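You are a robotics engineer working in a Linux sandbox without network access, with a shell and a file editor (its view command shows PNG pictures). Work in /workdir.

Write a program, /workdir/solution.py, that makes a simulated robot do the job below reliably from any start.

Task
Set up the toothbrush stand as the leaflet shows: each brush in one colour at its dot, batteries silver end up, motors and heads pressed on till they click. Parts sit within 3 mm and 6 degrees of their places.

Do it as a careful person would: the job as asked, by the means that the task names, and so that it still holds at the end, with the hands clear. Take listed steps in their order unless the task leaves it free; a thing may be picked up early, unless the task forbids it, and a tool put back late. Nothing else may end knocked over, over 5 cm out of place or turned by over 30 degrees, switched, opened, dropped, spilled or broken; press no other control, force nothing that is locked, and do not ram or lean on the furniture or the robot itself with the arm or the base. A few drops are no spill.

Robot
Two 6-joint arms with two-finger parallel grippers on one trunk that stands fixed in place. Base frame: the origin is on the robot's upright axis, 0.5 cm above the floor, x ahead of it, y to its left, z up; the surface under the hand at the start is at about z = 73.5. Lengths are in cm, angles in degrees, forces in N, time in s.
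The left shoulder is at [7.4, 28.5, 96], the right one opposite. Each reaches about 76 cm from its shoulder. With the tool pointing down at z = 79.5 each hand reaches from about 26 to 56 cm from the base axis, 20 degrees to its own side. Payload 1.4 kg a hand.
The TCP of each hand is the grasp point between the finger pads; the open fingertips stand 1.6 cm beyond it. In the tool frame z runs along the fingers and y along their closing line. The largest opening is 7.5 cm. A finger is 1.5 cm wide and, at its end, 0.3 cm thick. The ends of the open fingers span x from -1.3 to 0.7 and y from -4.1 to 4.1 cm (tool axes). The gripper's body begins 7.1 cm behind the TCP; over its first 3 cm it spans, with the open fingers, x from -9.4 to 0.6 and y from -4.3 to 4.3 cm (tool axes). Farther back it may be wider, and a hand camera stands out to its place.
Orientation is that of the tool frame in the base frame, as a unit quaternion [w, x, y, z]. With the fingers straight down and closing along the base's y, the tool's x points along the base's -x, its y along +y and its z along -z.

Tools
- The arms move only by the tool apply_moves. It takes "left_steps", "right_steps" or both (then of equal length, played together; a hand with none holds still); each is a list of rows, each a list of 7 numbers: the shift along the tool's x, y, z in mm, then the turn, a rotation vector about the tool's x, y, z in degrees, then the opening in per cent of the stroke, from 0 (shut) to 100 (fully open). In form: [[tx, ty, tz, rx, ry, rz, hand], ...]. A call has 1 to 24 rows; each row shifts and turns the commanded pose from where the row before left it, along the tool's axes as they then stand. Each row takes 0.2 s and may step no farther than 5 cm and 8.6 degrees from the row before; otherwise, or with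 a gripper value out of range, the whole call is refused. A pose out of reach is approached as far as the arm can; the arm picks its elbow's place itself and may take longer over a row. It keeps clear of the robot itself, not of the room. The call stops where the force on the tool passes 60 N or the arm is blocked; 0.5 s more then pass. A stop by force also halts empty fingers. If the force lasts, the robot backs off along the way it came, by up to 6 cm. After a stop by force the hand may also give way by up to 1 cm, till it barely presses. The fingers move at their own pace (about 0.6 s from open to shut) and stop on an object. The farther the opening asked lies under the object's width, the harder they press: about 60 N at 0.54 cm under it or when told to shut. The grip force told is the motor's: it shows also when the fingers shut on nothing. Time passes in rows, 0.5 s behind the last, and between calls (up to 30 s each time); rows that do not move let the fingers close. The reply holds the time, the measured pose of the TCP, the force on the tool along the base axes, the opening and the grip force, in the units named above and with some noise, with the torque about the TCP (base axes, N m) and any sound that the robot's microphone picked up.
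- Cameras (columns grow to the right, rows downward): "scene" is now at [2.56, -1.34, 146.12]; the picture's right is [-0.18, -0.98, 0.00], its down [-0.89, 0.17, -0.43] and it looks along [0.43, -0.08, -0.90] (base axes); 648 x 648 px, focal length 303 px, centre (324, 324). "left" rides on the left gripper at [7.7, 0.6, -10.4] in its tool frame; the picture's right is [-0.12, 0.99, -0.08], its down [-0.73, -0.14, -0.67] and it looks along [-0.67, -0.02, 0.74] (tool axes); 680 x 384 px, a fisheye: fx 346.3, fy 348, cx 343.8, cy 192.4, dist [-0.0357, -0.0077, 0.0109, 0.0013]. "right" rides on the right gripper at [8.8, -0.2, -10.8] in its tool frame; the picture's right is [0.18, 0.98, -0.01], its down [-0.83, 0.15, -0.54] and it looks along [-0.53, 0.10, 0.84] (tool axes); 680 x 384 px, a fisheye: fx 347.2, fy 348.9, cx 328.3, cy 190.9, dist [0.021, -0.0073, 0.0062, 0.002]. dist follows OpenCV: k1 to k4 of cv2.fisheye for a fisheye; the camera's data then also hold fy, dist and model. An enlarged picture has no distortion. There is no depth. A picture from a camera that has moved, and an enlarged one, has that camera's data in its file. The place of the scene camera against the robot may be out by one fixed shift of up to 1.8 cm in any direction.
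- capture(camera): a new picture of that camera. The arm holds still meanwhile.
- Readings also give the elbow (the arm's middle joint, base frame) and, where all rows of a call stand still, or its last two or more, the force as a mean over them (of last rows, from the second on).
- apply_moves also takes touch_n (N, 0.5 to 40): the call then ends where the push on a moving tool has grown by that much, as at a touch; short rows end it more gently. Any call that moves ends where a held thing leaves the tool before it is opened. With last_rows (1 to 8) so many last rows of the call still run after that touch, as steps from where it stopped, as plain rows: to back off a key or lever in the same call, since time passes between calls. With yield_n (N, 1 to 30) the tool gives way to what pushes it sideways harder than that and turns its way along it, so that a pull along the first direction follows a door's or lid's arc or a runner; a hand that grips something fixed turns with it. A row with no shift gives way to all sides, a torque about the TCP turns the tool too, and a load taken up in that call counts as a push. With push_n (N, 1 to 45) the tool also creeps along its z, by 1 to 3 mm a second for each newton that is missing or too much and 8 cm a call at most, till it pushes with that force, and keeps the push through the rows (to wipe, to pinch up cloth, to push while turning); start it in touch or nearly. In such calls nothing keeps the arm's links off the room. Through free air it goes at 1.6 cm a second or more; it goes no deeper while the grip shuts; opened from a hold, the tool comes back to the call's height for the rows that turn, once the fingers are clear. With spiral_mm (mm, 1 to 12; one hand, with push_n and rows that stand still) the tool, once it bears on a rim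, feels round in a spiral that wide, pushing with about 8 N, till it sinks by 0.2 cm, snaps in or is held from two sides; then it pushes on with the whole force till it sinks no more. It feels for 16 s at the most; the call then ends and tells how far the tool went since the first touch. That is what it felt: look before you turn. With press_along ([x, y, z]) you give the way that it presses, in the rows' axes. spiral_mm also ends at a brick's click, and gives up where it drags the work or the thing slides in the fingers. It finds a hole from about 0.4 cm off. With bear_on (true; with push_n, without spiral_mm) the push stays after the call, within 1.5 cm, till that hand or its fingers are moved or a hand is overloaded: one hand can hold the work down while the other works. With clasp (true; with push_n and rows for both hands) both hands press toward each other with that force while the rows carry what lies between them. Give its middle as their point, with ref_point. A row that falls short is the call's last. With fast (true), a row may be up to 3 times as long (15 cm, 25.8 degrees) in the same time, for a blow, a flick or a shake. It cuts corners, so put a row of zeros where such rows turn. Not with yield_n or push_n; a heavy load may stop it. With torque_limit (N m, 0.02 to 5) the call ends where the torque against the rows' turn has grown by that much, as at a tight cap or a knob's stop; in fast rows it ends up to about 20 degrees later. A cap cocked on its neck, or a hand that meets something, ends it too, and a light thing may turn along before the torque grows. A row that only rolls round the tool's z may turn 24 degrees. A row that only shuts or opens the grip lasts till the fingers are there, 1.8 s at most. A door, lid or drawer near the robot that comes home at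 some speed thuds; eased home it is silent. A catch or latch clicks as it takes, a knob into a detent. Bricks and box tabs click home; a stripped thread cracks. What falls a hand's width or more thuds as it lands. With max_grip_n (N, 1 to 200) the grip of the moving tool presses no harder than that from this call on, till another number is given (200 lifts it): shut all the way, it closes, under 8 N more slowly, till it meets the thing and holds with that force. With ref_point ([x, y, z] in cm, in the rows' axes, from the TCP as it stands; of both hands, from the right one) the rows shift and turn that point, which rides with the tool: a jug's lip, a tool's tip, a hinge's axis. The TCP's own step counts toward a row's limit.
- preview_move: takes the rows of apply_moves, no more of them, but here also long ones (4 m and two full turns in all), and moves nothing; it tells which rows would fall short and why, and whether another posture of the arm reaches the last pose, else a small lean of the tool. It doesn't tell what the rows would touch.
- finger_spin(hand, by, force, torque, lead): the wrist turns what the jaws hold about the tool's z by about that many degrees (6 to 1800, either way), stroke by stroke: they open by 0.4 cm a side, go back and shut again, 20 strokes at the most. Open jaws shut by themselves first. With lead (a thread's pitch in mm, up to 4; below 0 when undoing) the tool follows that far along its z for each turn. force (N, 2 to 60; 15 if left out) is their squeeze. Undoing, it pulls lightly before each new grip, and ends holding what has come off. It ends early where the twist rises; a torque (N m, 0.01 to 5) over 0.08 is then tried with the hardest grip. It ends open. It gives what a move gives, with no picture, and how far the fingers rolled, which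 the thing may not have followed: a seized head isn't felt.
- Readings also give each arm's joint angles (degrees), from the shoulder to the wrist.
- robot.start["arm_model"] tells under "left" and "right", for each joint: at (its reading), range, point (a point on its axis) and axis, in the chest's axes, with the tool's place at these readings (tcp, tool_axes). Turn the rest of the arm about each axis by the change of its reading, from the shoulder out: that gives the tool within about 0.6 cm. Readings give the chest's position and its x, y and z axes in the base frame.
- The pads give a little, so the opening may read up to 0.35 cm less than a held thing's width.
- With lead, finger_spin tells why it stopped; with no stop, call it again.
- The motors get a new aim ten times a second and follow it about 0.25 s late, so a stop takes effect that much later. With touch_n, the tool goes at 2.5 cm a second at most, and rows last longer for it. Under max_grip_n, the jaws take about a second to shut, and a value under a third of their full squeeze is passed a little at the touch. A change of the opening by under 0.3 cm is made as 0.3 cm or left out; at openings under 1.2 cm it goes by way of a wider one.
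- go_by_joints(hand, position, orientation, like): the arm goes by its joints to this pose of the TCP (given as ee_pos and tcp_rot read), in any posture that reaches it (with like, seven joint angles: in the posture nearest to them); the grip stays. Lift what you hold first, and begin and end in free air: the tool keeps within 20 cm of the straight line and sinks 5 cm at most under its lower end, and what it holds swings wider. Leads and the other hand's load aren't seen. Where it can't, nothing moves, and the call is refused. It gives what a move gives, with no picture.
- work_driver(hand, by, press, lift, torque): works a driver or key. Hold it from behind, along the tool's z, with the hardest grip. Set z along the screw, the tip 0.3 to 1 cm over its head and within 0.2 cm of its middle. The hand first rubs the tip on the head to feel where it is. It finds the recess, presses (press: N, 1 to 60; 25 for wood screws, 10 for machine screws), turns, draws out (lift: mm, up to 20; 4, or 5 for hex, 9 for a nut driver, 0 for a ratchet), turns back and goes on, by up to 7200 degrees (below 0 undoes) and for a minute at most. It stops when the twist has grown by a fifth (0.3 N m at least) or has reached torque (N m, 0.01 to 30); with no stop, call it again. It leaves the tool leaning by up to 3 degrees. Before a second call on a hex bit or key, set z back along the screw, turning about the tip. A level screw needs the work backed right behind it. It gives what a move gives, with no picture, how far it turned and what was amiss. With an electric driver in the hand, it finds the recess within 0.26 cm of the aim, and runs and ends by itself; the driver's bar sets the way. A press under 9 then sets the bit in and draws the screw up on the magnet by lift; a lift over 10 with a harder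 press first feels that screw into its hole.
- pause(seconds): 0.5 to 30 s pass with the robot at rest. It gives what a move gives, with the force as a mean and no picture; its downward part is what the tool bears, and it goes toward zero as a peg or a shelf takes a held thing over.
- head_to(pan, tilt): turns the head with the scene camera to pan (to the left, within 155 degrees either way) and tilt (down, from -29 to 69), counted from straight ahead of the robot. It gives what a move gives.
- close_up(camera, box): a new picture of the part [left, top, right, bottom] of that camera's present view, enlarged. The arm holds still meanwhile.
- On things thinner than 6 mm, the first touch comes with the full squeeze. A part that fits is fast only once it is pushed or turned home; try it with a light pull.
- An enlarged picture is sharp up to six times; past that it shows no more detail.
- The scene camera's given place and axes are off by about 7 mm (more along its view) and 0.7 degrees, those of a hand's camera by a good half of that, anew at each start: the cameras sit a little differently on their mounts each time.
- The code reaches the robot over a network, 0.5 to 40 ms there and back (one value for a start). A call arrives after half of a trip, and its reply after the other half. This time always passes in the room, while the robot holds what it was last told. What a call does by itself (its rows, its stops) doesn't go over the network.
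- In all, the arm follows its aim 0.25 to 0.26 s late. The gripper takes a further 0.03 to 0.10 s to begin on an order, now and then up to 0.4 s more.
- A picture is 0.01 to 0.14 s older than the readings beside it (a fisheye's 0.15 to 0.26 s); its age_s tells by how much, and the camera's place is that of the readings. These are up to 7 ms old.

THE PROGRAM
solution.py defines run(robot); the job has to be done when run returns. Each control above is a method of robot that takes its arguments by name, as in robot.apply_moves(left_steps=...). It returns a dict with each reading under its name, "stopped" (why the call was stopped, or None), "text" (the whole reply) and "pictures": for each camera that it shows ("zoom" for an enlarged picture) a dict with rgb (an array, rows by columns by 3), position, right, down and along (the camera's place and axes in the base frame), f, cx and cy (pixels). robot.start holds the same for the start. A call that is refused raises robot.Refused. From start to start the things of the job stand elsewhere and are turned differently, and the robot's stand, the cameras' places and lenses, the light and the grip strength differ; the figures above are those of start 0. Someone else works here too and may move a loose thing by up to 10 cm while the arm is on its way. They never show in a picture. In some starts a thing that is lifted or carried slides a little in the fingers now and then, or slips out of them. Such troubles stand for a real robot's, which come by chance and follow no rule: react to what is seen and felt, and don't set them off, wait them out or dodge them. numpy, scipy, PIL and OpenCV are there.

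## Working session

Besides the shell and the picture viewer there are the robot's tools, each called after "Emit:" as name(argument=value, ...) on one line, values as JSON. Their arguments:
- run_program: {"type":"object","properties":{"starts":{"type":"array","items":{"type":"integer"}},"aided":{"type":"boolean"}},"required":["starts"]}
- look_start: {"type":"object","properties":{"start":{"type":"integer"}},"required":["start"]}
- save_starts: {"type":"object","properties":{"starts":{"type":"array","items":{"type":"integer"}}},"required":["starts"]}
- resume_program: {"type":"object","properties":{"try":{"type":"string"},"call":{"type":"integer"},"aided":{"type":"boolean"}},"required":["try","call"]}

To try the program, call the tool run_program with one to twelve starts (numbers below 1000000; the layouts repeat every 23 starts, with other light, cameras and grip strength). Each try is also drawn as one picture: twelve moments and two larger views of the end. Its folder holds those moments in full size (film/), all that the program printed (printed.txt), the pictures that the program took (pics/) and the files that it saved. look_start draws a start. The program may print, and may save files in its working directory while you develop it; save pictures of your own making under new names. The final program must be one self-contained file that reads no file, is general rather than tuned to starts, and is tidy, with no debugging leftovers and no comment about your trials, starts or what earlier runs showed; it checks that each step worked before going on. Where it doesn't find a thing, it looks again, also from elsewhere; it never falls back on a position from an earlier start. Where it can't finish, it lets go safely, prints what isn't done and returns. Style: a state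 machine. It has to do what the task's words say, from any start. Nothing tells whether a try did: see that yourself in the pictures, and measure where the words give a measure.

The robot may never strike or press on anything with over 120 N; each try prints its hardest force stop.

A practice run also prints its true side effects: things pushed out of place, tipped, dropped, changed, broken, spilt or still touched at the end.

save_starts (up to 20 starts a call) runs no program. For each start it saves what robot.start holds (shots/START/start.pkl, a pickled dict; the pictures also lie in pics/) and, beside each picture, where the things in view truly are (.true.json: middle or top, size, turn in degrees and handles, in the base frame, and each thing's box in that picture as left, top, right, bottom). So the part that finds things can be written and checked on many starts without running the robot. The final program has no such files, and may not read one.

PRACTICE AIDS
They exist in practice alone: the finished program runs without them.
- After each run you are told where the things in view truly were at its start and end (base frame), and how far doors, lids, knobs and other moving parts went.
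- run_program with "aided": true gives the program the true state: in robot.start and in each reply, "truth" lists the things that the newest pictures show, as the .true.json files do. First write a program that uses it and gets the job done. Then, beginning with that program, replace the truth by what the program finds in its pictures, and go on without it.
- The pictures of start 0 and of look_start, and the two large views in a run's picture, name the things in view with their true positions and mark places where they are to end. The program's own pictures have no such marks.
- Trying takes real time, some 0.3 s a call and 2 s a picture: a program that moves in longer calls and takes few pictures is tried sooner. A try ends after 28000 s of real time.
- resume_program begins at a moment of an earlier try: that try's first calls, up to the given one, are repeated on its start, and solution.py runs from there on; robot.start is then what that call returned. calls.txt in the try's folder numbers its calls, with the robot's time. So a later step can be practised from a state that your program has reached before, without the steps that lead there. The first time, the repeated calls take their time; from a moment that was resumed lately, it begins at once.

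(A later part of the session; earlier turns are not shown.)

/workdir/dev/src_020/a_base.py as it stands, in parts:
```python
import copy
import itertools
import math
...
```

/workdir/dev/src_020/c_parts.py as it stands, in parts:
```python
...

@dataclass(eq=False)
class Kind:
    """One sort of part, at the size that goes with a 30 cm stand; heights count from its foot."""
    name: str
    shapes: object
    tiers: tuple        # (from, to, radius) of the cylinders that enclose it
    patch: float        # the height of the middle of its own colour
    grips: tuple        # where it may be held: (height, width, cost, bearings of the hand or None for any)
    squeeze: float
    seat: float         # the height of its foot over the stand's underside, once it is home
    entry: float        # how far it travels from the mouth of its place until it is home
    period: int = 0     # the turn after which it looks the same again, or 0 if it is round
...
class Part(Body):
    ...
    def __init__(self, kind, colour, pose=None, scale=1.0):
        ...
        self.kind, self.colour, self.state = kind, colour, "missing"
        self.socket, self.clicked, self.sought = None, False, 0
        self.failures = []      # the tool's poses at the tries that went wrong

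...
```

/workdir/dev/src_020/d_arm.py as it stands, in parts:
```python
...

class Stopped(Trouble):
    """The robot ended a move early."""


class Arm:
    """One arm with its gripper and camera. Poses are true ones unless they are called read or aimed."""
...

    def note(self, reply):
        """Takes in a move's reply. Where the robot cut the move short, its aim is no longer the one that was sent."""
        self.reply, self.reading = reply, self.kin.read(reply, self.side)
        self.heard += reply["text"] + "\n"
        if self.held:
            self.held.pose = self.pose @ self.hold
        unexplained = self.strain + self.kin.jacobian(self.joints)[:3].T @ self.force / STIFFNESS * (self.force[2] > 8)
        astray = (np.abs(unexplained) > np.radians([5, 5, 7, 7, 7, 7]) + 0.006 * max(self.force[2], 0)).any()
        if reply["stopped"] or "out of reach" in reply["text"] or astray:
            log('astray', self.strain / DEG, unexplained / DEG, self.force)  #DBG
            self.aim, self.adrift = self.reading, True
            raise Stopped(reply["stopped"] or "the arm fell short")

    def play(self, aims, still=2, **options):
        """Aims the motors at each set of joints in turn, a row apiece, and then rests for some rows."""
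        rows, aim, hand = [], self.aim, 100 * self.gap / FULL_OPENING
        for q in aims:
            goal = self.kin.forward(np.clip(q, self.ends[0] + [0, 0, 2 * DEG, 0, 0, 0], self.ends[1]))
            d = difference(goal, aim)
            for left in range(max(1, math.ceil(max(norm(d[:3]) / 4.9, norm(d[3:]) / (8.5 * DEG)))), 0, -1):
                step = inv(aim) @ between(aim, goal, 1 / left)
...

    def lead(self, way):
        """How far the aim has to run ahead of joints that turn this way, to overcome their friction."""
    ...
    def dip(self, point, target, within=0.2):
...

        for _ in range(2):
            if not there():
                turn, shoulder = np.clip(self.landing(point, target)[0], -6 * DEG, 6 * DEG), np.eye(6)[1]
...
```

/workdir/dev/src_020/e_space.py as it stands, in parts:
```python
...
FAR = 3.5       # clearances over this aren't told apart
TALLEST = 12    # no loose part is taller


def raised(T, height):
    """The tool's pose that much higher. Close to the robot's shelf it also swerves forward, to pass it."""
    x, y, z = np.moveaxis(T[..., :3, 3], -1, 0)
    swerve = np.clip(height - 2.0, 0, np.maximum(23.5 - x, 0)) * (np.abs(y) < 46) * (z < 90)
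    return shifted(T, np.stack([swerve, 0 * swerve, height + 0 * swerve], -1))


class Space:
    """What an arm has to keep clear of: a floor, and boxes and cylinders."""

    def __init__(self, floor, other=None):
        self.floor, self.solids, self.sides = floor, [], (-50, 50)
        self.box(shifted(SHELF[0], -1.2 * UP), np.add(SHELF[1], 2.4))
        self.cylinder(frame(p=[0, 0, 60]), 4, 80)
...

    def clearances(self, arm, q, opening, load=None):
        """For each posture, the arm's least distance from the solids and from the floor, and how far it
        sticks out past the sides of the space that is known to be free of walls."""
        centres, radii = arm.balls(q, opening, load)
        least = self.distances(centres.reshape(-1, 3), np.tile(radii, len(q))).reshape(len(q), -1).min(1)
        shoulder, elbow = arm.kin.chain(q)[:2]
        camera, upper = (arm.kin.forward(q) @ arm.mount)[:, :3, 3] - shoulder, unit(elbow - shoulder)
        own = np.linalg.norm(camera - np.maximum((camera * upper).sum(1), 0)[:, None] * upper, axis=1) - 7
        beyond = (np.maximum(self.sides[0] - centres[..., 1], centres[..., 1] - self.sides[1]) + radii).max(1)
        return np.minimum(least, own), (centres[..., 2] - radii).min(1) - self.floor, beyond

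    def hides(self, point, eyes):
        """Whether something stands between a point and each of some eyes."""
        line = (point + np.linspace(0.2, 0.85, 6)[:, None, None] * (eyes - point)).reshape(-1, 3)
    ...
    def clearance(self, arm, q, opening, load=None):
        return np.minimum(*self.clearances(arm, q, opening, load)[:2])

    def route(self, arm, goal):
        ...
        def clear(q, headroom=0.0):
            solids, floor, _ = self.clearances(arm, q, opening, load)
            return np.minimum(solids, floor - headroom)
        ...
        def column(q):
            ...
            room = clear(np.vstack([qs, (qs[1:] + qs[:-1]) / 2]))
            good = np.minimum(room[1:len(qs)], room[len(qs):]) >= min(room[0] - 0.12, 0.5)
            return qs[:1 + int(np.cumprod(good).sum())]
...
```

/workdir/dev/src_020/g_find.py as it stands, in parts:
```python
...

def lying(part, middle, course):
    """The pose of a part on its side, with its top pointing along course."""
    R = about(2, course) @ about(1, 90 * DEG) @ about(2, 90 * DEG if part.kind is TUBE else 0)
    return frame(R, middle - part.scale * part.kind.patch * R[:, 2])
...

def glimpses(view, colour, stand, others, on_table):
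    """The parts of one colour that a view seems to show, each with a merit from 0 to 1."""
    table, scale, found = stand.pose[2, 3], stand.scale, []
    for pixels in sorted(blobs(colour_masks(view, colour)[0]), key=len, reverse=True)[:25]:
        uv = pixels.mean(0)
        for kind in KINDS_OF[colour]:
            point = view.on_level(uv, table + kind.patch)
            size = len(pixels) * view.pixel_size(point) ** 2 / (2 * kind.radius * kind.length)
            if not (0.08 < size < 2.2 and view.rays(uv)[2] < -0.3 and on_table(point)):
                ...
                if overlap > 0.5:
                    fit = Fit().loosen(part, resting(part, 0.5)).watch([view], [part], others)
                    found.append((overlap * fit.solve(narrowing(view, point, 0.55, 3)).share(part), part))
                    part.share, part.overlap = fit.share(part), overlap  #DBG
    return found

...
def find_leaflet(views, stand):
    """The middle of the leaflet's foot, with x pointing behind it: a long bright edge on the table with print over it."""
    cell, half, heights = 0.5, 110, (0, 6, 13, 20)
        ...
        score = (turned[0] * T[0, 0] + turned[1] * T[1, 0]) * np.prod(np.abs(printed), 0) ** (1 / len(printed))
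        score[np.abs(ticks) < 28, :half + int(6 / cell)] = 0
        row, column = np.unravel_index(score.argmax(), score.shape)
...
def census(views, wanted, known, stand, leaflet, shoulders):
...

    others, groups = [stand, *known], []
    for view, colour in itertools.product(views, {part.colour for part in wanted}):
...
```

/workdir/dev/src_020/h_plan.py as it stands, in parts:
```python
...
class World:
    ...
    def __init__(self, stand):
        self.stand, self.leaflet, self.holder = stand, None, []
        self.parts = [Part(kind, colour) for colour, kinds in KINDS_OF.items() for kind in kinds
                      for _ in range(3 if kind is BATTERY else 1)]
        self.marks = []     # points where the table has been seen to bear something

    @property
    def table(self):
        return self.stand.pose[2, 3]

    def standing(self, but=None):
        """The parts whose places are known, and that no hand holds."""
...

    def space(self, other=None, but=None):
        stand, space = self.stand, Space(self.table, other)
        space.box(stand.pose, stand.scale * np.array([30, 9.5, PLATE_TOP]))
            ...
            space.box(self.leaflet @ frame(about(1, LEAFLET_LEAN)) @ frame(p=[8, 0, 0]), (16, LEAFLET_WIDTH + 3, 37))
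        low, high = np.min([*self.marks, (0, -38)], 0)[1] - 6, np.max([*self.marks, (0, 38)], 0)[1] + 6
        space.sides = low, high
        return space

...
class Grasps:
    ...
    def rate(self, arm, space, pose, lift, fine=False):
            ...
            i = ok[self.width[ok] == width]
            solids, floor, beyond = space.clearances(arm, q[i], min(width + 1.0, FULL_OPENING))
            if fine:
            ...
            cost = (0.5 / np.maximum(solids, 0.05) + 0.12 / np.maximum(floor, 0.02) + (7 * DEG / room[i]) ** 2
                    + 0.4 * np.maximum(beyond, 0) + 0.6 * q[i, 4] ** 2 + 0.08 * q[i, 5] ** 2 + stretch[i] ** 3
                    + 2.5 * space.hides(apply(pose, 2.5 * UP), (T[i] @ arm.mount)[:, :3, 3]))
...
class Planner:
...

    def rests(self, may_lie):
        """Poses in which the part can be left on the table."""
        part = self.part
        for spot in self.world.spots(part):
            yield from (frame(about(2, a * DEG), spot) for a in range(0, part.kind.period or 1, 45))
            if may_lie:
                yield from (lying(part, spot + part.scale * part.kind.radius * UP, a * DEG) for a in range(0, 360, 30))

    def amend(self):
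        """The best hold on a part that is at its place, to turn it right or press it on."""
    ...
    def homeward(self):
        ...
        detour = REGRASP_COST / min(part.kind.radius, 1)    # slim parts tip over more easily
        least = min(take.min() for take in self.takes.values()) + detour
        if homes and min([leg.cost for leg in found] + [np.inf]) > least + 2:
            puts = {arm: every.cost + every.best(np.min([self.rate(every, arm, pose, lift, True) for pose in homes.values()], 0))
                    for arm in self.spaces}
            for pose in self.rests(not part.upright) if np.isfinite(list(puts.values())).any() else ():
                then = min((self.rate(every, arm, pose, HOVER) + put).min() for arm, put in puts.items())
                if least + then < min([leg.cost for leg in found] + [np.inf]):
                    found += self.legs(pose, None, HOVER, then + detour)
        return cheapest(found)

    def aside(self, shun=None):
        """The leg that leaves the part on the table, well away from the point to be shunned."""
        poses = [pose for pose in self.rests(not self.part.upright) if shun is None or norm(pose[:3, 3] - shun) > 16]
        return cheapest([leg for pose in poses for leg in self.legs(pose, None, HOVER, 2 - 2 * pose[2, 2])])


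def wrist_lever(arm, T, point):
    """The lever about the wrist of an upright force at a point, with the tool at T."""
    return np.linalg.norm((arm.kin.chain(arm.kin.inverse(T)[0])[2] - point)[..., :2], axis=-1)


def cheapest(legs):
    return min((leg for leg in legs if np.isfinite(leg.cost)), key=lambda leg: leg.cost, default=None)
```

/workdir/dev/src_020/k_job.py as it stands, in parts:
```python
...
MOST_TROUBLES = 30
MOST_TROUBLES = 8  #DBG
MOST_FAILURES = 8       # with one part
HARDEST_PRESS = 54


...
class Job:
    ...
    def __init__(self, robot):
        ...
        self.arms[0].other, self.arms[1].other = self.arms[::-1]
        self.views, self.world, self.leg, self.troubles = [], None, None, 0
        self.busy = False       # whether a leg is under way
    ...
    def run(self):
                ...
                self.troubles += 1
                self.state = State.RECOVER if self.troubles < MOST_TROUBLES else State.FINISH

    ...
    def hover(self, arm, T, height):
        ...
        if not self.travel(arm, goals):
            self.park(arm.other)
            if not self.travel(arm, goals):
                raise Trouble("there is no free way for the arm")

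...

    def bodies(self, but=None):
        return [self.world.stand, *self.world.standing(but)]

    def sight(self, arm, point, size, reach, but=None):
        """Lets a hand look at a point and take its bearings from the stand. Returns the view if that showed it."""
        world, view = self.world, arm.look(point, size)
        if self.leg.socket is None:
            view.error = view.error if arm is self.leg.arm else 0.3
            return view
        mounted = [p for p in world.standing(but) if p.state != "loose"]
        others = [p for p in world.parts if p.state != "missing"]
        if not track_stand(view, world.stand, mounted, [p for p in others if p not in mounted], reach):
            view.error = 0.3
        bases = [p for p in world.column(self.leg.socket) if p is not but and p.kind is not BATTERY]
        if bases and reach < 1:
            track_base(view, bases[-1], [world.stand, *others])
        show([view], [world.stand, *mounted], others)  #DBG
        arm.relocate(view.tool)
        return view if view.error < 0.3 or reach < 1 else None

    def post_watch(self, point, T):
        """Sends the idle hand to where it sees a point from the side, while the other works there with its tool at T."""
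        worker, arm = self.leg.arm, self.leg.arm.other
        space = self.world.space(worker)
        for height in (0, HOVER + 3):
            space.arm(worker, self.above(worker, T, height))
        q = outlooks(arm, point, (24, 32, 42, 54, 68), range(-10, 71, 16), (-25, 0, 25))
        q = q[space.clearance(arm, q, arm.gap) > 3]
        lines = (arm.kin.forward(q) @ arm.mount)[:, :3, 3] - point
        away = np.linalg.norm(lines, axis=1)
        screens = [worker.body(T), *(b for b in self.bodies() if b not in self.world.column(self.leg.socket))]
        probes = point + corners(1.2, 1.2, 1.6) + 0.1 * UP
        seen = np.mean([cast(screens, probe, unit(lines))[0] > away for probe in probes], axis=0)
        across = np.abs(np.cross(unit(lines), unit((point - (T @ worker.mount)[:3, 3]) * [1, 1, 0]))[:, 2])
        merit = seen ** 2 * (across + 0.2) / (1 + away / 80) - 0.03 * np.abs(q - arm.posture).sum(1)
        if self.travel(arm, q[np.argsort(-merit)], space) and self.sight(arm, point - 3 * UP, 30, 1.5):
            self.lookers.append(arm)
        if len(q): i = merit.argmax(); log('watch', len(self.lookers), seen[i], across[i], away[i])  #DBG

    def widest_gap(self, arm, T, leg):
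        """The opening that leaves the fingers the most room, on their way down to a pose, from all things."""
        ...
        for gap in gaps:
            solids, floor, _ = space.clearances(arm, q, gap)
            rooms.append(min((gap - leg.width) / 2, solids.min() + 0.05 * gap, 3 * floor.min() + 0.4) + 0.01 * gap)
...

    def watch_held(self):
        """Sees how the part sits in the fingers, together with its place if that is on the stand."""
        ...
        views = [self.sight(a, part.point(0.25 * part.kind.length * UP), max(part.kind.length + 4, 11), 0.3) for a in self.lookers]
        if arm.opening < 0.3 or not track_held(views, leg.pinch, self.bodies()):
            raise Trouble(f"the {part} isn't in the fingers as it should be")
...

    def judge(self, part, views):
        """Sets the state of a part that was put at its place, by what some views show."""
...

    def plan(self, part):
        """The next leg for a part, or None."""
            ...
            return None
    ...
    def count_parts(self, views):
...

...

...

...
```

```bash
cd /workdir && cat > dev/p6.py <<'E'
import sys; sys.path.insert(0,'/workdir/dev')
from ed import *
sub('a','import copy\n','import contextlib\nimport copy\n')
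# ---- space
sub('e','''TALLEST = 12    # no loose part is taller
''','''TALLEST = 12    # no loose part is taller
# The ways that the side walls may face, since the robot doesn't stand square to the room.
WALL_WAYS = np.array([heading(side * (90 + skew) * DEG) for side in (1, -1) for skew in (-24, -8, 8, 24)])
''','''        self.floor, self.solids, self.sides = floor, [], (-50, 50)
''','''        self.floor, self.solids, self.walls = floor, [], walls
''','def __init__(self, floor, other=None):','def __init__(self, floor, other=None, walls=np.inf):',
'>= min(room[0] - 0.12, 0.5)','>= min(room[0] - 0.45, 0.5)')
block('e','def raised','class Space','''def raised(T, height):
    """The tool's pose that much higher. Close to the robot's shelf it also swerves forward, to pass it;
    at first only along the fingers' faces."""
    x, y, z = np.moveaxis(T[..., :3, 3:], -2, 0)
    height, need = np.asarray(height)[..., None], np.maximum(24.5 - x, 0) * (np.abs(y) < 46) * (z < 90)
    along = unit(np.cross(T[..., :3, 1], UP))
    early, late = np.clip(0.7 * height, 0, np.minimum(need, 1.4)), np.clip(height - 2.0, 0, np.maximum(need - 1, 0))
    return shifted(T, height * UP + early * along * along[..., :1] ** 3 + late * heading(0))


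''')
block('e','    def clearances','    def hides','''    def clearances(self, arm, q, opening, load=None):
        """For each posture, the arm's least distance from the solids and walls, and from the floor.
        The farther from the fingertips, the less exactly its place is known."""
        (centres, radii), tool = arm.balls(q, opening, load), arm.kin.forward(q)
        sizes = radii + np.minimum(0.035 * np.linalg.norm(centres - tool[:, None, :3, 3], axis=2), 0.6)
        solids = self.distances(centres.reshape(-1, 3), sizes.ravel()).reshape(sizes.shape).min(1)
        shoulder, elbow = arm.kin.chain(q)[:2]
        camera, upper = (tool @ arm.mount)[:, :3, 3] - shoulder, unit(elbow - shoulder)
        own = np.linalg.norm(camera - np.maximum((camera * upper).sum(1), 0)[:, None] * upper, axis=1) - 7
        walls = (self.walls - centres[:, radii > 1] @ WALL_WAYS.T - radii[radii > 1, None]).min((1, 2))
        return np.min([solids, own, walls], 0), (centres[..., 2] - radii).min(1) - self.floor

''')
sub('e','np.minimum(*self.clearances(arm, q, opening, load)[:2])','np.minimum(*self.clearances(arm, q, opening, load))',
 'solids, floor, _ = self.clearances','solids, floor = self.clearances')
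# ---- arm
block('d','    def note','    def play','''    def note(self, reply):
        """Takes in a move's reply. Where the robot cut the move short, its aim is no longer the one that was sent."""
        self.reply, self.reading = reply, self.kin.read(reply, self.side)
        self.heard += reply["text"] + "\\n"
        if self.held:
            self.held.pose = self.pose @ self.hold
        if reply["stopped"]:
            for arm in (self, self.other):
                arm.reading = arm.aim = arm.kin.read(reply, arm.side)
                arm.adrift = True
            raise Trouble(reply["stopped"])
        pressed = -self.kin.jacobian(self.joints)[:3].T @ self.force / STIFFNESS * (self.force[2] > 8)
        astray = (np.abs(self.strain - pressed) > np.radians([5, 6, 7, 7, 7, 7]) + 0.006 * max(self.force[2], 0)).any()
        if "out of reach" in reply["text"] or astray:
            log('astray', self.strain / DEG, pressed / DEG, self.force)  #DBG
            self.aim, self.adrift = self.kin.forward(self.joints + pressed), True
            raise Trouble("the arm fell short")

''')
sub('d','''class Stopped(Trouble):
    """The robot ended a move early."""


''','','''        for _ in range(2):
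            if not there():''','''        for _ in range(4):
            if not there():''')
# ---- parts
sub('c','self.socket, self.clicked, self.sought = None, False, 0\n        self.failures','''self.socket, self.clicked = None, False
        self.sought = self.legs = self.presses = 0
        self.failures''')
# ---- find
sub('g','score[np.abs(ticks) < 28, :half + int(6 / cell)] = 0','score[:, :half + int(8 / cell)] = 0',
'''"""The middle of the leaflet's foot, with x pointing behind it: a long bright edge on the table with print over it."""''',
'''"""The middle of the leaflet's foot, with x pointing back: a long bright edge behind the stand, with print over it."""''',
'def lying(part, middle, course):','def lying(part, middle, course, roll=0.0):',
'about(2, 90 * DEG if part.kind is TUBE else 0)','about(2, roll + (90 * DEG if part.kind is TUBE else 0))',
'''def glimpses(view, colour, stand, others, on_table):
    """The parts of one colour that a view seems to show, each with a merit from 0 to 1."""''',
'''@dataclass(eq=False)
class Glimpse:
    """One reading of a patch of colour in a view."""
    merit: float
    part: Part
    view: View
    blob: tuple


def glimpses(view, colour, stand, known, on_table):
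    """The parts of one colour that a view seems to show, besides the known ones."""''',
'''        uv = pixels.mean(0)
''','''        uv = pixels.mean(0)
        if np.mean(cast(known, view.eye, view.rays(pixels[::1 + len(pixels) // 60]))[1] == PAINT_ID[colour]) > 0.4:
            continue
''','''.watch([view], [part], others)
                    found.append((overlap * fit.solve(narrowing(view, point, 0.55, 3)).share(part), part))
                    part.share, part.overlap = fit.share(part), overlap  #DBG
    return found''','''.watch([view], [part], [stand, *known])
                    merit = overlap * fit.solve(narrowing(view, point, 0.55, 3)).share(part)
                    found.append(Glimpse(merit - (0.25 if part.upright or kind is MOTOR else 0.33), part, view, (view, *uv)))
    return [glimpse for glimpse in found if glimpse.merit > 0]''')
block('g','    others, groups = [stand, *known], []',None,'''    def alike(a, b):
        return ((a.kind, a.colour) == (b.kind, b.colour) and a.axis @ b.axis > 0.85
                and norm(a.middle - b.middle) < 0.9 + 0.5 * a.kind.radius)

    def score(lead):
        """What speaks for a part, from patches that no other part explains, less the views that speak against it."""
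        backing = [g for g in groups[lead] if g.blob not in explained]
        return sum(max((g.merit for g in backing if g.view is v), default=0) for v in views) - 0.3 * against[lead]

    seen = []
    for view, colour in itertools.product(views, sorted({part.colour for part in wanted})):
        if colour not in view.glimpses:
            view.glimpses[colour] = glimpses(view, colour, stand, known, on_table)
        seen += view.glimpses[colour]
    groups = {lead: [g for g in seen if alike(g.part, lead.part)] for lead in seen}
    against = {lead: [shows(v, lead.part, [stand, *known]) for v in views].count(False)
               for lead, group in groups.items() if lead.merit >= max(g.merit for g in group)}
    taken, explained = list(known), set()
    while against and max(map(score, against)) > 0.15:
        lead = max(against, key=score)
        found, group = copy.copy(lead.part), groups[lead]
        weights = [g.merit * (unit(g.part.middle - g.view.eye)[2] / g.view.pixel_size(g.part.middle)) ** 2 for g in group]
        found.pose = shifted(found.pose, np.average([g.part.middle for g in group], 0, weights) - found.middle)
        part = next((p for p in wanted if p not in taken and (p.kind, p.colour) == (found.kind, found.colour)), None)
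        log('census', found, score(lead), found.middle, found.upright, part is not None)  #DBG
        if part and not any(clash(found, other) for other in taken):
            part.pose, part.scale, part.state = found.pose, found.scale, "loose"
            taken.append(part)
        if any(alike(found, other) for other in taken):
            explained |= {g.blob for g in group}
        del against[lead]
''')
# ---- plan
sub('h','''        self.marks = []     # points where the table has been seen to bear something
''','''        self.marks = []     # points where the table has been seen to bear something
        self.walls = np.zeros(len(WALL_WAYS))

    def widen(self, centres, radii):
        """Notes that some balls lie clear of the walls."""
        self.walls = np.maximum(self.walls, (centres @ WALL_WAYS.T + np.reshape(radii, (-1, 1))).max(0))
''','Space(self.table, other)','Space(self.table, other, self.walls)',
'''        low, high = np.min([*self.marks, (0, -38)], 0)[1] - 6, np.max([*self.marks, (0, 38)], 0)[1] + 6
        space.sides = low, high
''','','solids, floor, beyond = space','solids, floor = space','+ 0.4 * np.maximum(beyond, 0) + 0.6','+ 0.6',
'self.stand, self.leaflet, self.holder = stand, None, []','self.stand, self.stand_lost, self.leaflet, self.holder = stand, False, None, []',
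'''    def space(self, other=None, but=None):''','''    def refind_stand(self, view):
        """If a view shows the stand, takes it and all that is on it to be there."""
        (merit, found), stand, before = find_stand(view), self.stand, self.stand.pose
        log('refind', merit, found and found.pose[:3, 3])  #DBG
        if merit > 10:
            foot = view.on_level(view.project(found.pose[:3, 3]), self.table)
            stand.pose, self.stand_lost = frame(found.pose[:3, :3], foot), False
            Fit().loosen(stand, leeway([2, 2, 1e-3], [1e-3, 1e-3, 4])).watch([view], [stand]).solve(WIDE_STAGES)
            for part in self.standing():
                if part.state != "loose":
                    part.pose = stand.pose @ inv(before) @ part.pose

    def space(self, other=None, but=None):''')
block('h','    def rests','    def amend','''    def rests(self, may_lie):
        """Poses in which the part can be left on the table, the upright ones first."""
        part, spots, period = self.part, self.world.spots(self.part), self.part.kind.period or 1
        poses = [frame(about(2, a * DEG), spot) for spot in spots for a in range(0, period, 45)]
        for spot, course, roll in itertools.product(spots if may_lie else (), range(0, 360, 30), range(0, period, 180)):
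            poses.append(lying(part, spot + part.scale * part.kind.radius * UP, course * DEG, roll * DEG))
        return poses

''')
block('h','        least = min(take.min()','def wrist_lever','''        least = min(take.min() for take in self.takes.values())
        if homes and min([leg.cost for leg in found] + [np.inf]) > least + detour + 2:
            onward = {arm: every.cost + every.best(np.min([self.rate(every, arm, pose, lift, True) for pose in homes.values()], 0))
                      for arm in self.spaces}     # what it costs to get the part home from each hold
            for pose in self.rests(not part.upright) if np.isfinite(list(onward.values())).any() else ():
                rates = {arm: self.rate(every, arm, pose, HOVER) for arm in onward}
                then = detour + min((rates[arm] + onward[arm]).min() for arm in onward)
                onward = {arm: np.minimum(onward[arm], every.cost + every.best(rates[arm]) + then) for arm in onward}
                if least + then < min([leg.cost for leg in found] + [np.inf]):
                    found += self.legs(pose, None, HOVER, then)
        return cheapest(found)

    def aside(self, shun=None):
        """The leg that leaves the part on the table, well away from the point to be shunned; upright if it can."""
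        for may_lie in (False, True):
            poses = [pose for pose in self.rests(may_lie) if shun is None or norm(pose[:3, 3] - shun) > 16]
            leg = cheapest([leg for pose in poses for leg in self.legs(pose, None, HOVER)])
            if leg:
                return leg
        return None


''')
# ---- job
sub('k','''MOST_TROUBLES = 8  #DBG
MOST_FAILURES = 8       # with one part
HARDEST_PRESS = 54
''','''MOST_TROUBLES = 12  #DBG
MOST_LEGS = 20          # with one part
HARDEST_PRESS = 54
HAND_ROOM = 12          # no wall is closer than this to a part as it is laid out
''','self.views, self.world, self.leg, self.troubles = [], None, None, 0','''self.views, self.world, self.leg = [], None, None
        self.troubles = self.inspections = 0''',
'State.RECOVER if self.troubles < MOST_TROUBLES else','State.RECOVER if self.troubles < MOST_TROUBLES + 4 else',
'solids, floor, _ = space.clearances(arm, q, gap)','solids, floor = space.clearances(arm, q, gap)',
'''if part.state == "missing" or len(part.failures) >= MOST_FAILURES:''','''if part.state == "missing" or part.legs >= MOST_LEGS or self.troubles >= MOST_TROUBLES:''',
'''[arm.kin.base for arm in self.arms])
''','''[arm.kin.base for arm in self.arms])
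        world.holder += [p.middle for p in wanted if p.kind is HEAD and p.state == "loose" and p.upright]
''','''        world.holder = [p.middle for p in world.standing() if p.kind is HEAD and p.upright]
        world.marks = [p.middle[:2] for p in world.standing()] + list(world.stand.point(corners(30, 9.5, 0))[:, :2])
''','''        marks = np.array([*(p.middle for p in world.standing()), *world.stand.point(corners(30, 9.5, 0))])
        world.marks = marks[:, :2]
        world.widen(marks, HAND_ROOM)
        for arm in self.arms:
            sweep, radii = arm.balls(np.array([arm.side_posture(*spot) for spot in SWEEP]), FULL_OPENING)
            for centres in sweep:
                world.widen(centres, radii + FAR)
''')
block('k','    def sight(','    def widest_gap','''    def sight(self, arm, point, size, reach, but=None):
        """Lets a hand look at a point and take its bearings from the stand, and from the parts on it but one.
        Returns the view if that showed it."""
        world, view, socket = self.world, arm.look(point, size), but.socket if but else self.leg.socket
        if socket is None:
            view.error = view.error if arm is self.leg.arm else 0.3
            return view
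        mounted = [p for p in world.standing(but) if p.state != "loose"]
        others = [p for p in world.parts if p.state != "missing"]
        if not track_stand(view, world.stand, mounted, [p for p in others if p not in mounted], reach):
            view.error = 0.3
        bases = [p for p in world.column(socket) if p is not but and p.kind is not BATTERY]
        if bases and reach < 1:
            track_base(view, bases[-1], [world.stand, *others])
        show([view], [world.stand, *mounted], others)  #DBG
        arm.relocate(view.tool)
        return view if view.error < 0.3 or reach < 1 else None

    def post_watch(self, arm, probes, screens, postures=()):
        """Sends a hand to where it sees some points from another side than the other hand, which goes through postures."""
        space, point = self.world.space(arm.other), probes.mean(0)
        for posture in postures:
            space.arm(arm.other, posture)
        T = arm.other.kin.forward(postures[0]) if postures else arm.other.pose
        q = outlooks(arm, point, (24, 32, 42, 54, 68), range(-10, 71, 16), (-25, 0, 25))
        q = q[space.clearance(arm, q, arm.gap) > 2.5]
        lines = (arm.kin.forward(q) @ arm.mount)[:, :3, 3] - point
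        away, screens = np.linalg.norm(lines, axis=1), [arm.other.body(T), *screens]
        seen = np.mean([cast(screens, probe, unit(point + lines - probe))[0] > away for probe in probes], axis=0)
        across = np.abs(np.cross(unit(lines), unit((point - (T @ arm.other.mount)[:3, 3]) * [1, 1, 0]))[:, 2])
        merit = seen ** 2 * (across + 0.2) / (1 + away / 80) - 0.03 * np.abs(q - arm.posture).sum(1)
        merit += 0.3 * bool(self.leg.pecks) * np.minimum(np.abs(q - arm.posture).sum(1), 1)
        if self.travel(arm, q[np.argsort(-merit)], space) and self.sight(arm, point - 3 * UP, 30, 1.5):
            self.lookers.append(arm)
        if len(q): i = merit.argmax(); log('watch', len(self.lookers), seen[i], across[i], away[i])  #DBG

''')
block('k','    def judge','    def plan(','''    def judge(self, part, leeway):
        """Sets the state of a part that was put at its place by what the hands see; its spin may be off by leeway."""
        world, kind, home = self.world, part.kind, self.world.home(part, part.socket)
        views = [self.sight(arm, apply(home, 0.4 * kind.length * UP), kind.length + 9, 0.6, part) for arm in self.lookers]
        share = track_placed(views, part, home, self.bodies(part))
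        off = world.off_home(part)
        askew = norm(off[3:5]) > 7 * DEG or off[2] > kind.tight + 0.6
        if (part.clicked or part.state == "home") and (share < 0.6 or askew and part.clicked):
            part.state, part.pose = "home", home
        elif share < 0.4:
            raise part.lost()
        elif askew:
            part.state, part.socket = "loose", None
        elif abs(off[5]) > leeway or kind.tight and not part.clicked and (part.presses < 2 or off[2] > 0.15):
            part.state = "placed"
        else:
            part.state, part.pose = "home", home

''')
sub('k','def judge(self, part, leeway):','def judge(self, part, spin):','its spin may be off by leeway','it may be turned by spin','abs(off[5]) > leeway','abs(off[5]) > spin',
'''        if held:
            leg = not self.leg.pecks''','''        if self.world.stand_lost:
            return State.SEARCH
        if held:
            leg = self.leg.pecks < len(FEELING)''','''        self.leg, self.busy = leg, True
''','''        self.leg, self.busy = leg, True
        leg.part.legs += 1
''','''"""Looks for the missing parts: where''','''"""Looks for the missing things: where''',
'''        last = [p.middle[:2] for p in missing if p.pose is not None]
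''','''        last = [world.stand.pose[:2, 3]] * 2 * world.stand_lost + [p.middle[:2] for p in missing if p.pose is not None]
''','''            self.park(arm.other)
            space = world.space(arm.other)
''','''            arm = arm.other if arm.held else arm
            self.park(arm.other)
            space = world.space(arm.other)
''','solids, floor, beyond = space','solids, floor = space','2 * missing[0].sought, len(q)','2 * max([p.sought for p in missing] + [1]), len(q)',
' and beyond[i] < 0]',']','''                if len(views) > 1:
                    self.count_parts(views)
            if all(p.state != "missing" for p in missing):
                break
''','''                if world.stand_lost:
                    world.refind_stand(views[-1])
                if len(views) > 1:
                    self.count_parts(views)
            if not world.stand_lost and all(p.state != "missing" for p in missing):
                break
        world.stand_lost = False
''','for h in (HOVER, 3.5, 2, 0)], 0.35, 3)','for h in (HOVER, 3.5, 2, 0.7)], 0.35, 3)',
'''            raise Trouble("the stand isn't where it was")
        self.post_watch(leg.goal[:3, 3] + 3 * UP if leg.socket is None else self.mouth(), leg.goal @ inv(arm.hold))
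''','''            self.world.stand_lost = True
            raise Trouble("the stand isn't where it was")
        postures = [self.above(arm, leg.goal @ inv(arm.hold), height) for height in (0, HOVER + 3)]
        if leg.socket is not None and self.can_press(leg.goal @ inv(arm.hold)):
            postures += [postures[0] + force * arm.give(postures[0], leg.goal[:3, 3]) for force in (30, 60)]
        point = leg.goal[:3, 3] + 3 * UP if leg.socket is None else self.mouth()
        self.post_watch(arm.other, point + corners(1.2, 1.2, 1.6) + 0.1 * UP,
                        [b for b in self.bodies() if b not in self.world.column(leg.socket)], postures)
''','''    def watch_held(self):''','''    def can_press(self, T):
        return self.leg.part.kind.tight and wrist_lever(self.leg.arm, T, self.leg.goal[:3, 3]) < LONGEST_LEVER

    def watch_held(self):''','''            if norm(miss) < 0.055 + 0.015 * attempt:
                break
        return State.INSERT
''','''            if norm(miss) < 0.055 + 0.015 * attempt:
                break
        return State.INSERT if norm(miss) < 0.3 else self.try_anew(State.CARRY)
''','''            leg.pecks += 1
            arm.dip(arm.hold[:3, 3], self.mouth() + 1.1 * UP, 0.4)
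            if leg.pecks == len(FEELING):
                raise Trouble(f"the {part} doesn't go in")
            return State.ALIGN
''','''            arm.dip(arm.hold[:3, 3], self.mouth() + 0.7 * UP, 0.3)
            return self.try_anew(State.CARRY if leg.pecks % 3 == 1 or norm(off[:2]) > 0.5 else State.ALIGN)
''','''    def judge(''','''    def try_anew(self, state):
        self.leg.pecks += 1
        if self.leg.pecks == len(FEELING):
            raise Trouble(f"the {self.leg.part} doesn't go in")
        return state

    def judge(''','if kind.tight and wrist_lever(arm, arm.pose, part.middle) < LONGEST_LEVER else','if self.can_press(arm.pose) else',
'''        spin = self.world.off_home(part)[5]
        if abs(spin) > 2 * DEG:
''','''        for _ in range(3 if part.kind.period else 0):
            self.watch_held()
            spin = self.world.off_home(part)[5]
            log('spin', spin / DEG)  #DBG
            if abs(spin) < 2 * DEG:
                break
''','''        per_newton = -arm.kin.jacobian(arm.posture, part.pose[:3, 3])[2] / STIFFNESS
''','''        part.state, part.socket, per_newton = "placed", self.leg.socket, arm.give(arm.posture, part.pose[:3, 3])
''','''0.03 * force:
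                break
''','''0.03 * force:
                break
        part.presses += 1
''','''        middle = self.home_pose()[:3, 3] + 0.4 * part.kind.length * UP
        self.judge(part, [self.sight(a, middle, part.kind.length + 9, 0.6, part) for a in self.lookers])
        if part.state != "home":
''','''        self.judge(part, 3.5 * DEG)
        if part.state == "loose" or part.state == "placed" and (part.presses or not part.kind.tight):
''','''            if part.state != "held" and (arm.held or not arm.gap):''','''            if part.state == "placed" and arm.held:
                return State.RELEASE
            if part.state != "held" and (arm.held or not arm.gap):''',
'track_held(views, leg.pinch, self.bodies())','track_held(views, leg.pinch, self.bodies(part))')
block('k','    def inspect(self)','def run(robot)','''    def inspect(self):
        """Looks once more at the parts on top, since work on one may have upset its neighbour."""
        parts = [p for p in self.world.parts if p.kind in (HEAD, TUBE, BEAKER)]
        self.inspections, self.lookers = self.inspections + 1, []
        self.park(self.leg.arm)
        for arm in (self.leg.arm.other, self.leg.arm):
            self.post_watch(arm, np.array([p.point((p.kind.length + 0.3) * UP) for p in parts]), self.bodies())
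        for part in parts if self.lookers else ():
            self.judge(part, 4.5 * DEG)
        return State.FINISH if self.inspections > 2 or all(p.state == "home" for p in parts) else State.CHOOSE

    def finish(self):
        """Lets go of anything that is still held, takes the hands away and reports."""
        for step, arm in itertools.product((self.lower_load, self.let_go, self.park), self.arms if self.world else ()):
            with contextlib.suppress(Trouble, self.robot.Refused):
                step(arm)
        left = [str(p) for p in self.world.parts if p.state != "home"] if self.world else ["everything"]
        print("Not done: " + ", ".join(left) if left else "The stand is set up.")
        return State.DONE


''')
sub('k','''    def bodies(self, but=None):''','''    def lower_load(self, arm):
        """Takes a held part straight down, as far as there is room."""
        if arm.held:
            q = arm.kin.inverse(raised(arm.pose, -np.arange(0, 40, 0.3)))[0]
            room = self.world.space(arm.other).clearance(arm, q, arm.opening, apply(arm.hold, arm.held.skin()))
            arm.follow(q[:1 + np.argmax(room < 0)], 0.3)

    def let_go(self, arm):
        if arm.held:
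            arm.held.state, arm.held = "loose", None
            arm.grip(arm.opening + 1.5)

    def bodies(self, but=None):''')
sub('d','''    def lead(self, way):''','''    def give(self, q, point):
        """How far the aim has to run ahead of each joint, for each newton that a point of the tool presses down with."""
        return -self.kin.jacobian(q, point)[2] / STIFFNESS

    def lead(self, way):''')
E
python3 dev/p6.py && python3 dev/build.py && grep -n "Stopped" src/*.py; python3 - <<'E'
p='/workdir/dev/t27.py'; s=open(p).read()
s=s.replace("w.marks.append(m[:2])","w.marks.append(m)").replace("    w.marks+=list(w.stand.point(corners(30,9.5,0))[:,:2])\n","""    marks=np.array(w.marks+list(w.stand.point(corners(30,9.5,0)))); w.marks=marks[:,:2]; w.widen(marks,HAND_ROOM)
    if s==3 or w.leaflet is None: w.leaflet=None
    for arm in job.arms:
        sw,r=arm.balls(np.array([arm.side_posture(*spot) for spot in SWEEP]), FULL_OPENING)
        for c in sw: w.widen(c,r+FAR)
""")
open(p,'w').write(s)
E
(timeout 550 python3 dev/t27.py 0 1 2 3 4 5 6 7 8 9 10 11 > /tmp/a.txt 2>&1 &  timeout 550 python3 dev/t27.py 12 13 14 15 16 17 18 19 20 21 22 > /tmp/b.txt 2>&1; wait); cat /tmp/a.txt /tmp/b.txt
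```

```text
2721 lines
0 19s baR-45/4 moR-40/9> moL-40/9> moL-40/9>
1 33s moL-45/11> moL-45/12> moL85/16>_ moL55/9> heR30/4P8 tuR40/3 beR65/4
2 40s moL90/17>_ moL55/9> moL80/16>_ moL55/9> moL80/16>_ moL55/8> heR30/4P6 heR25/5P5 tuR5/6>
3 22s moL55/10> moL90/17>_ moL55/9> moL90/17>_ moL55/9> heR45/11> heL60/12> heR60/15>
4 52s haL-45/4 moL100/16>_ moL55/8> moL-70/16>_ moL-40/8> moL65/15>_ moL55/8> tuR5/6>
5 18s baL40/3 moL55/10> moL-40/10> moL55/8> heR45/9> heR35/6P9 heR35/5P9 tuR70/7
6 19s moL-40/9> moL-40/9> moL55/9> heR30/6P7
7 40s moL90/16>_ moL55/8> moL-120/19>_ moL55/8> moL-60/16>_ moL-40/8> tuL5/5 beL60/3
8 22s moL-40/9> moL-40/9> moL80/17>_ moL55/9> beR60/5
9 43s baR50/3 moL85/16>_ moL55/8> moL55/9> moL-75/16>_ moL-40/9> tuR0/6> beR-25/7>
10 29s moL75/16>_ moL55/8> moL55/9> heR10/7> tuR-25/6
11 41s moL130/20>_ moL55/9> moL130/19>_ moL55/9> moL-40/9> tuR10/9
12 52s haL45/3 moL90/16>_ moL55/8> beL10/0> moL-90/18>_ moL55/8> heL35/4P7 heR25/8> heR35/6P10 tuL20/6>
13 31s moL-45/11> moL90/17>_ moL55/9> moL-40/10> heR35/8P10 heR25/3P6 tuL70/7
14 13s moL-40/9> moL55/9> heR40/9> heR30/9> heR40/7P9 tuR70/7
15 17s moL-40/9> moL105/18>_ moL55/9> NONE:blue motorloose[58. 22.] NONE:blue headloose[ 57. -34.]
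16 38s moL115/19>_ moL55/9> moL100/17>_ moL55/9> moL55/9> heR35/5P7 tuR5/6> beR-35/5
17 15s moR85/18>_ moL55/9> moL-40/9> NONE:blue motorloose[66.  0.]
18 25s moL-70/16>_ moL55/9> moR-40/9> moL-40/9> heR25/3P4 tuR0/7>
19 17s moR-45/10> moL65/15>_ moL55/8>
20 48s moL105/18>_ moL55/9> moL80/16>_ moL55/9> moL-40/9> tuR10/7>
21 21s moL-40/9> moL105/18>_ moL55/9> moL-40/10>
22 46s moL85/16>_ moL55/8> moL55/9> moL75/16>_ moL55/8> heL30/4P8 heR40/8> tuL70/9
```

```bash
cd /workdir && ls && wc -l src/*.py
```

```text
dev
pics
runs
shots
solution.py
src
start0
   203 src/a_base.py
   425 src/b_vision.py
   182 src/c_parts.py
   322 src/d_arm.py
   153 src/e_space.py
   131 src/f_see.py
   213 src/g_find.py
   268 src/h_plan.py
   132 src/i_track.py
   569 src/k_job.py
   122 src/z_dbg.py
  2720 total
```

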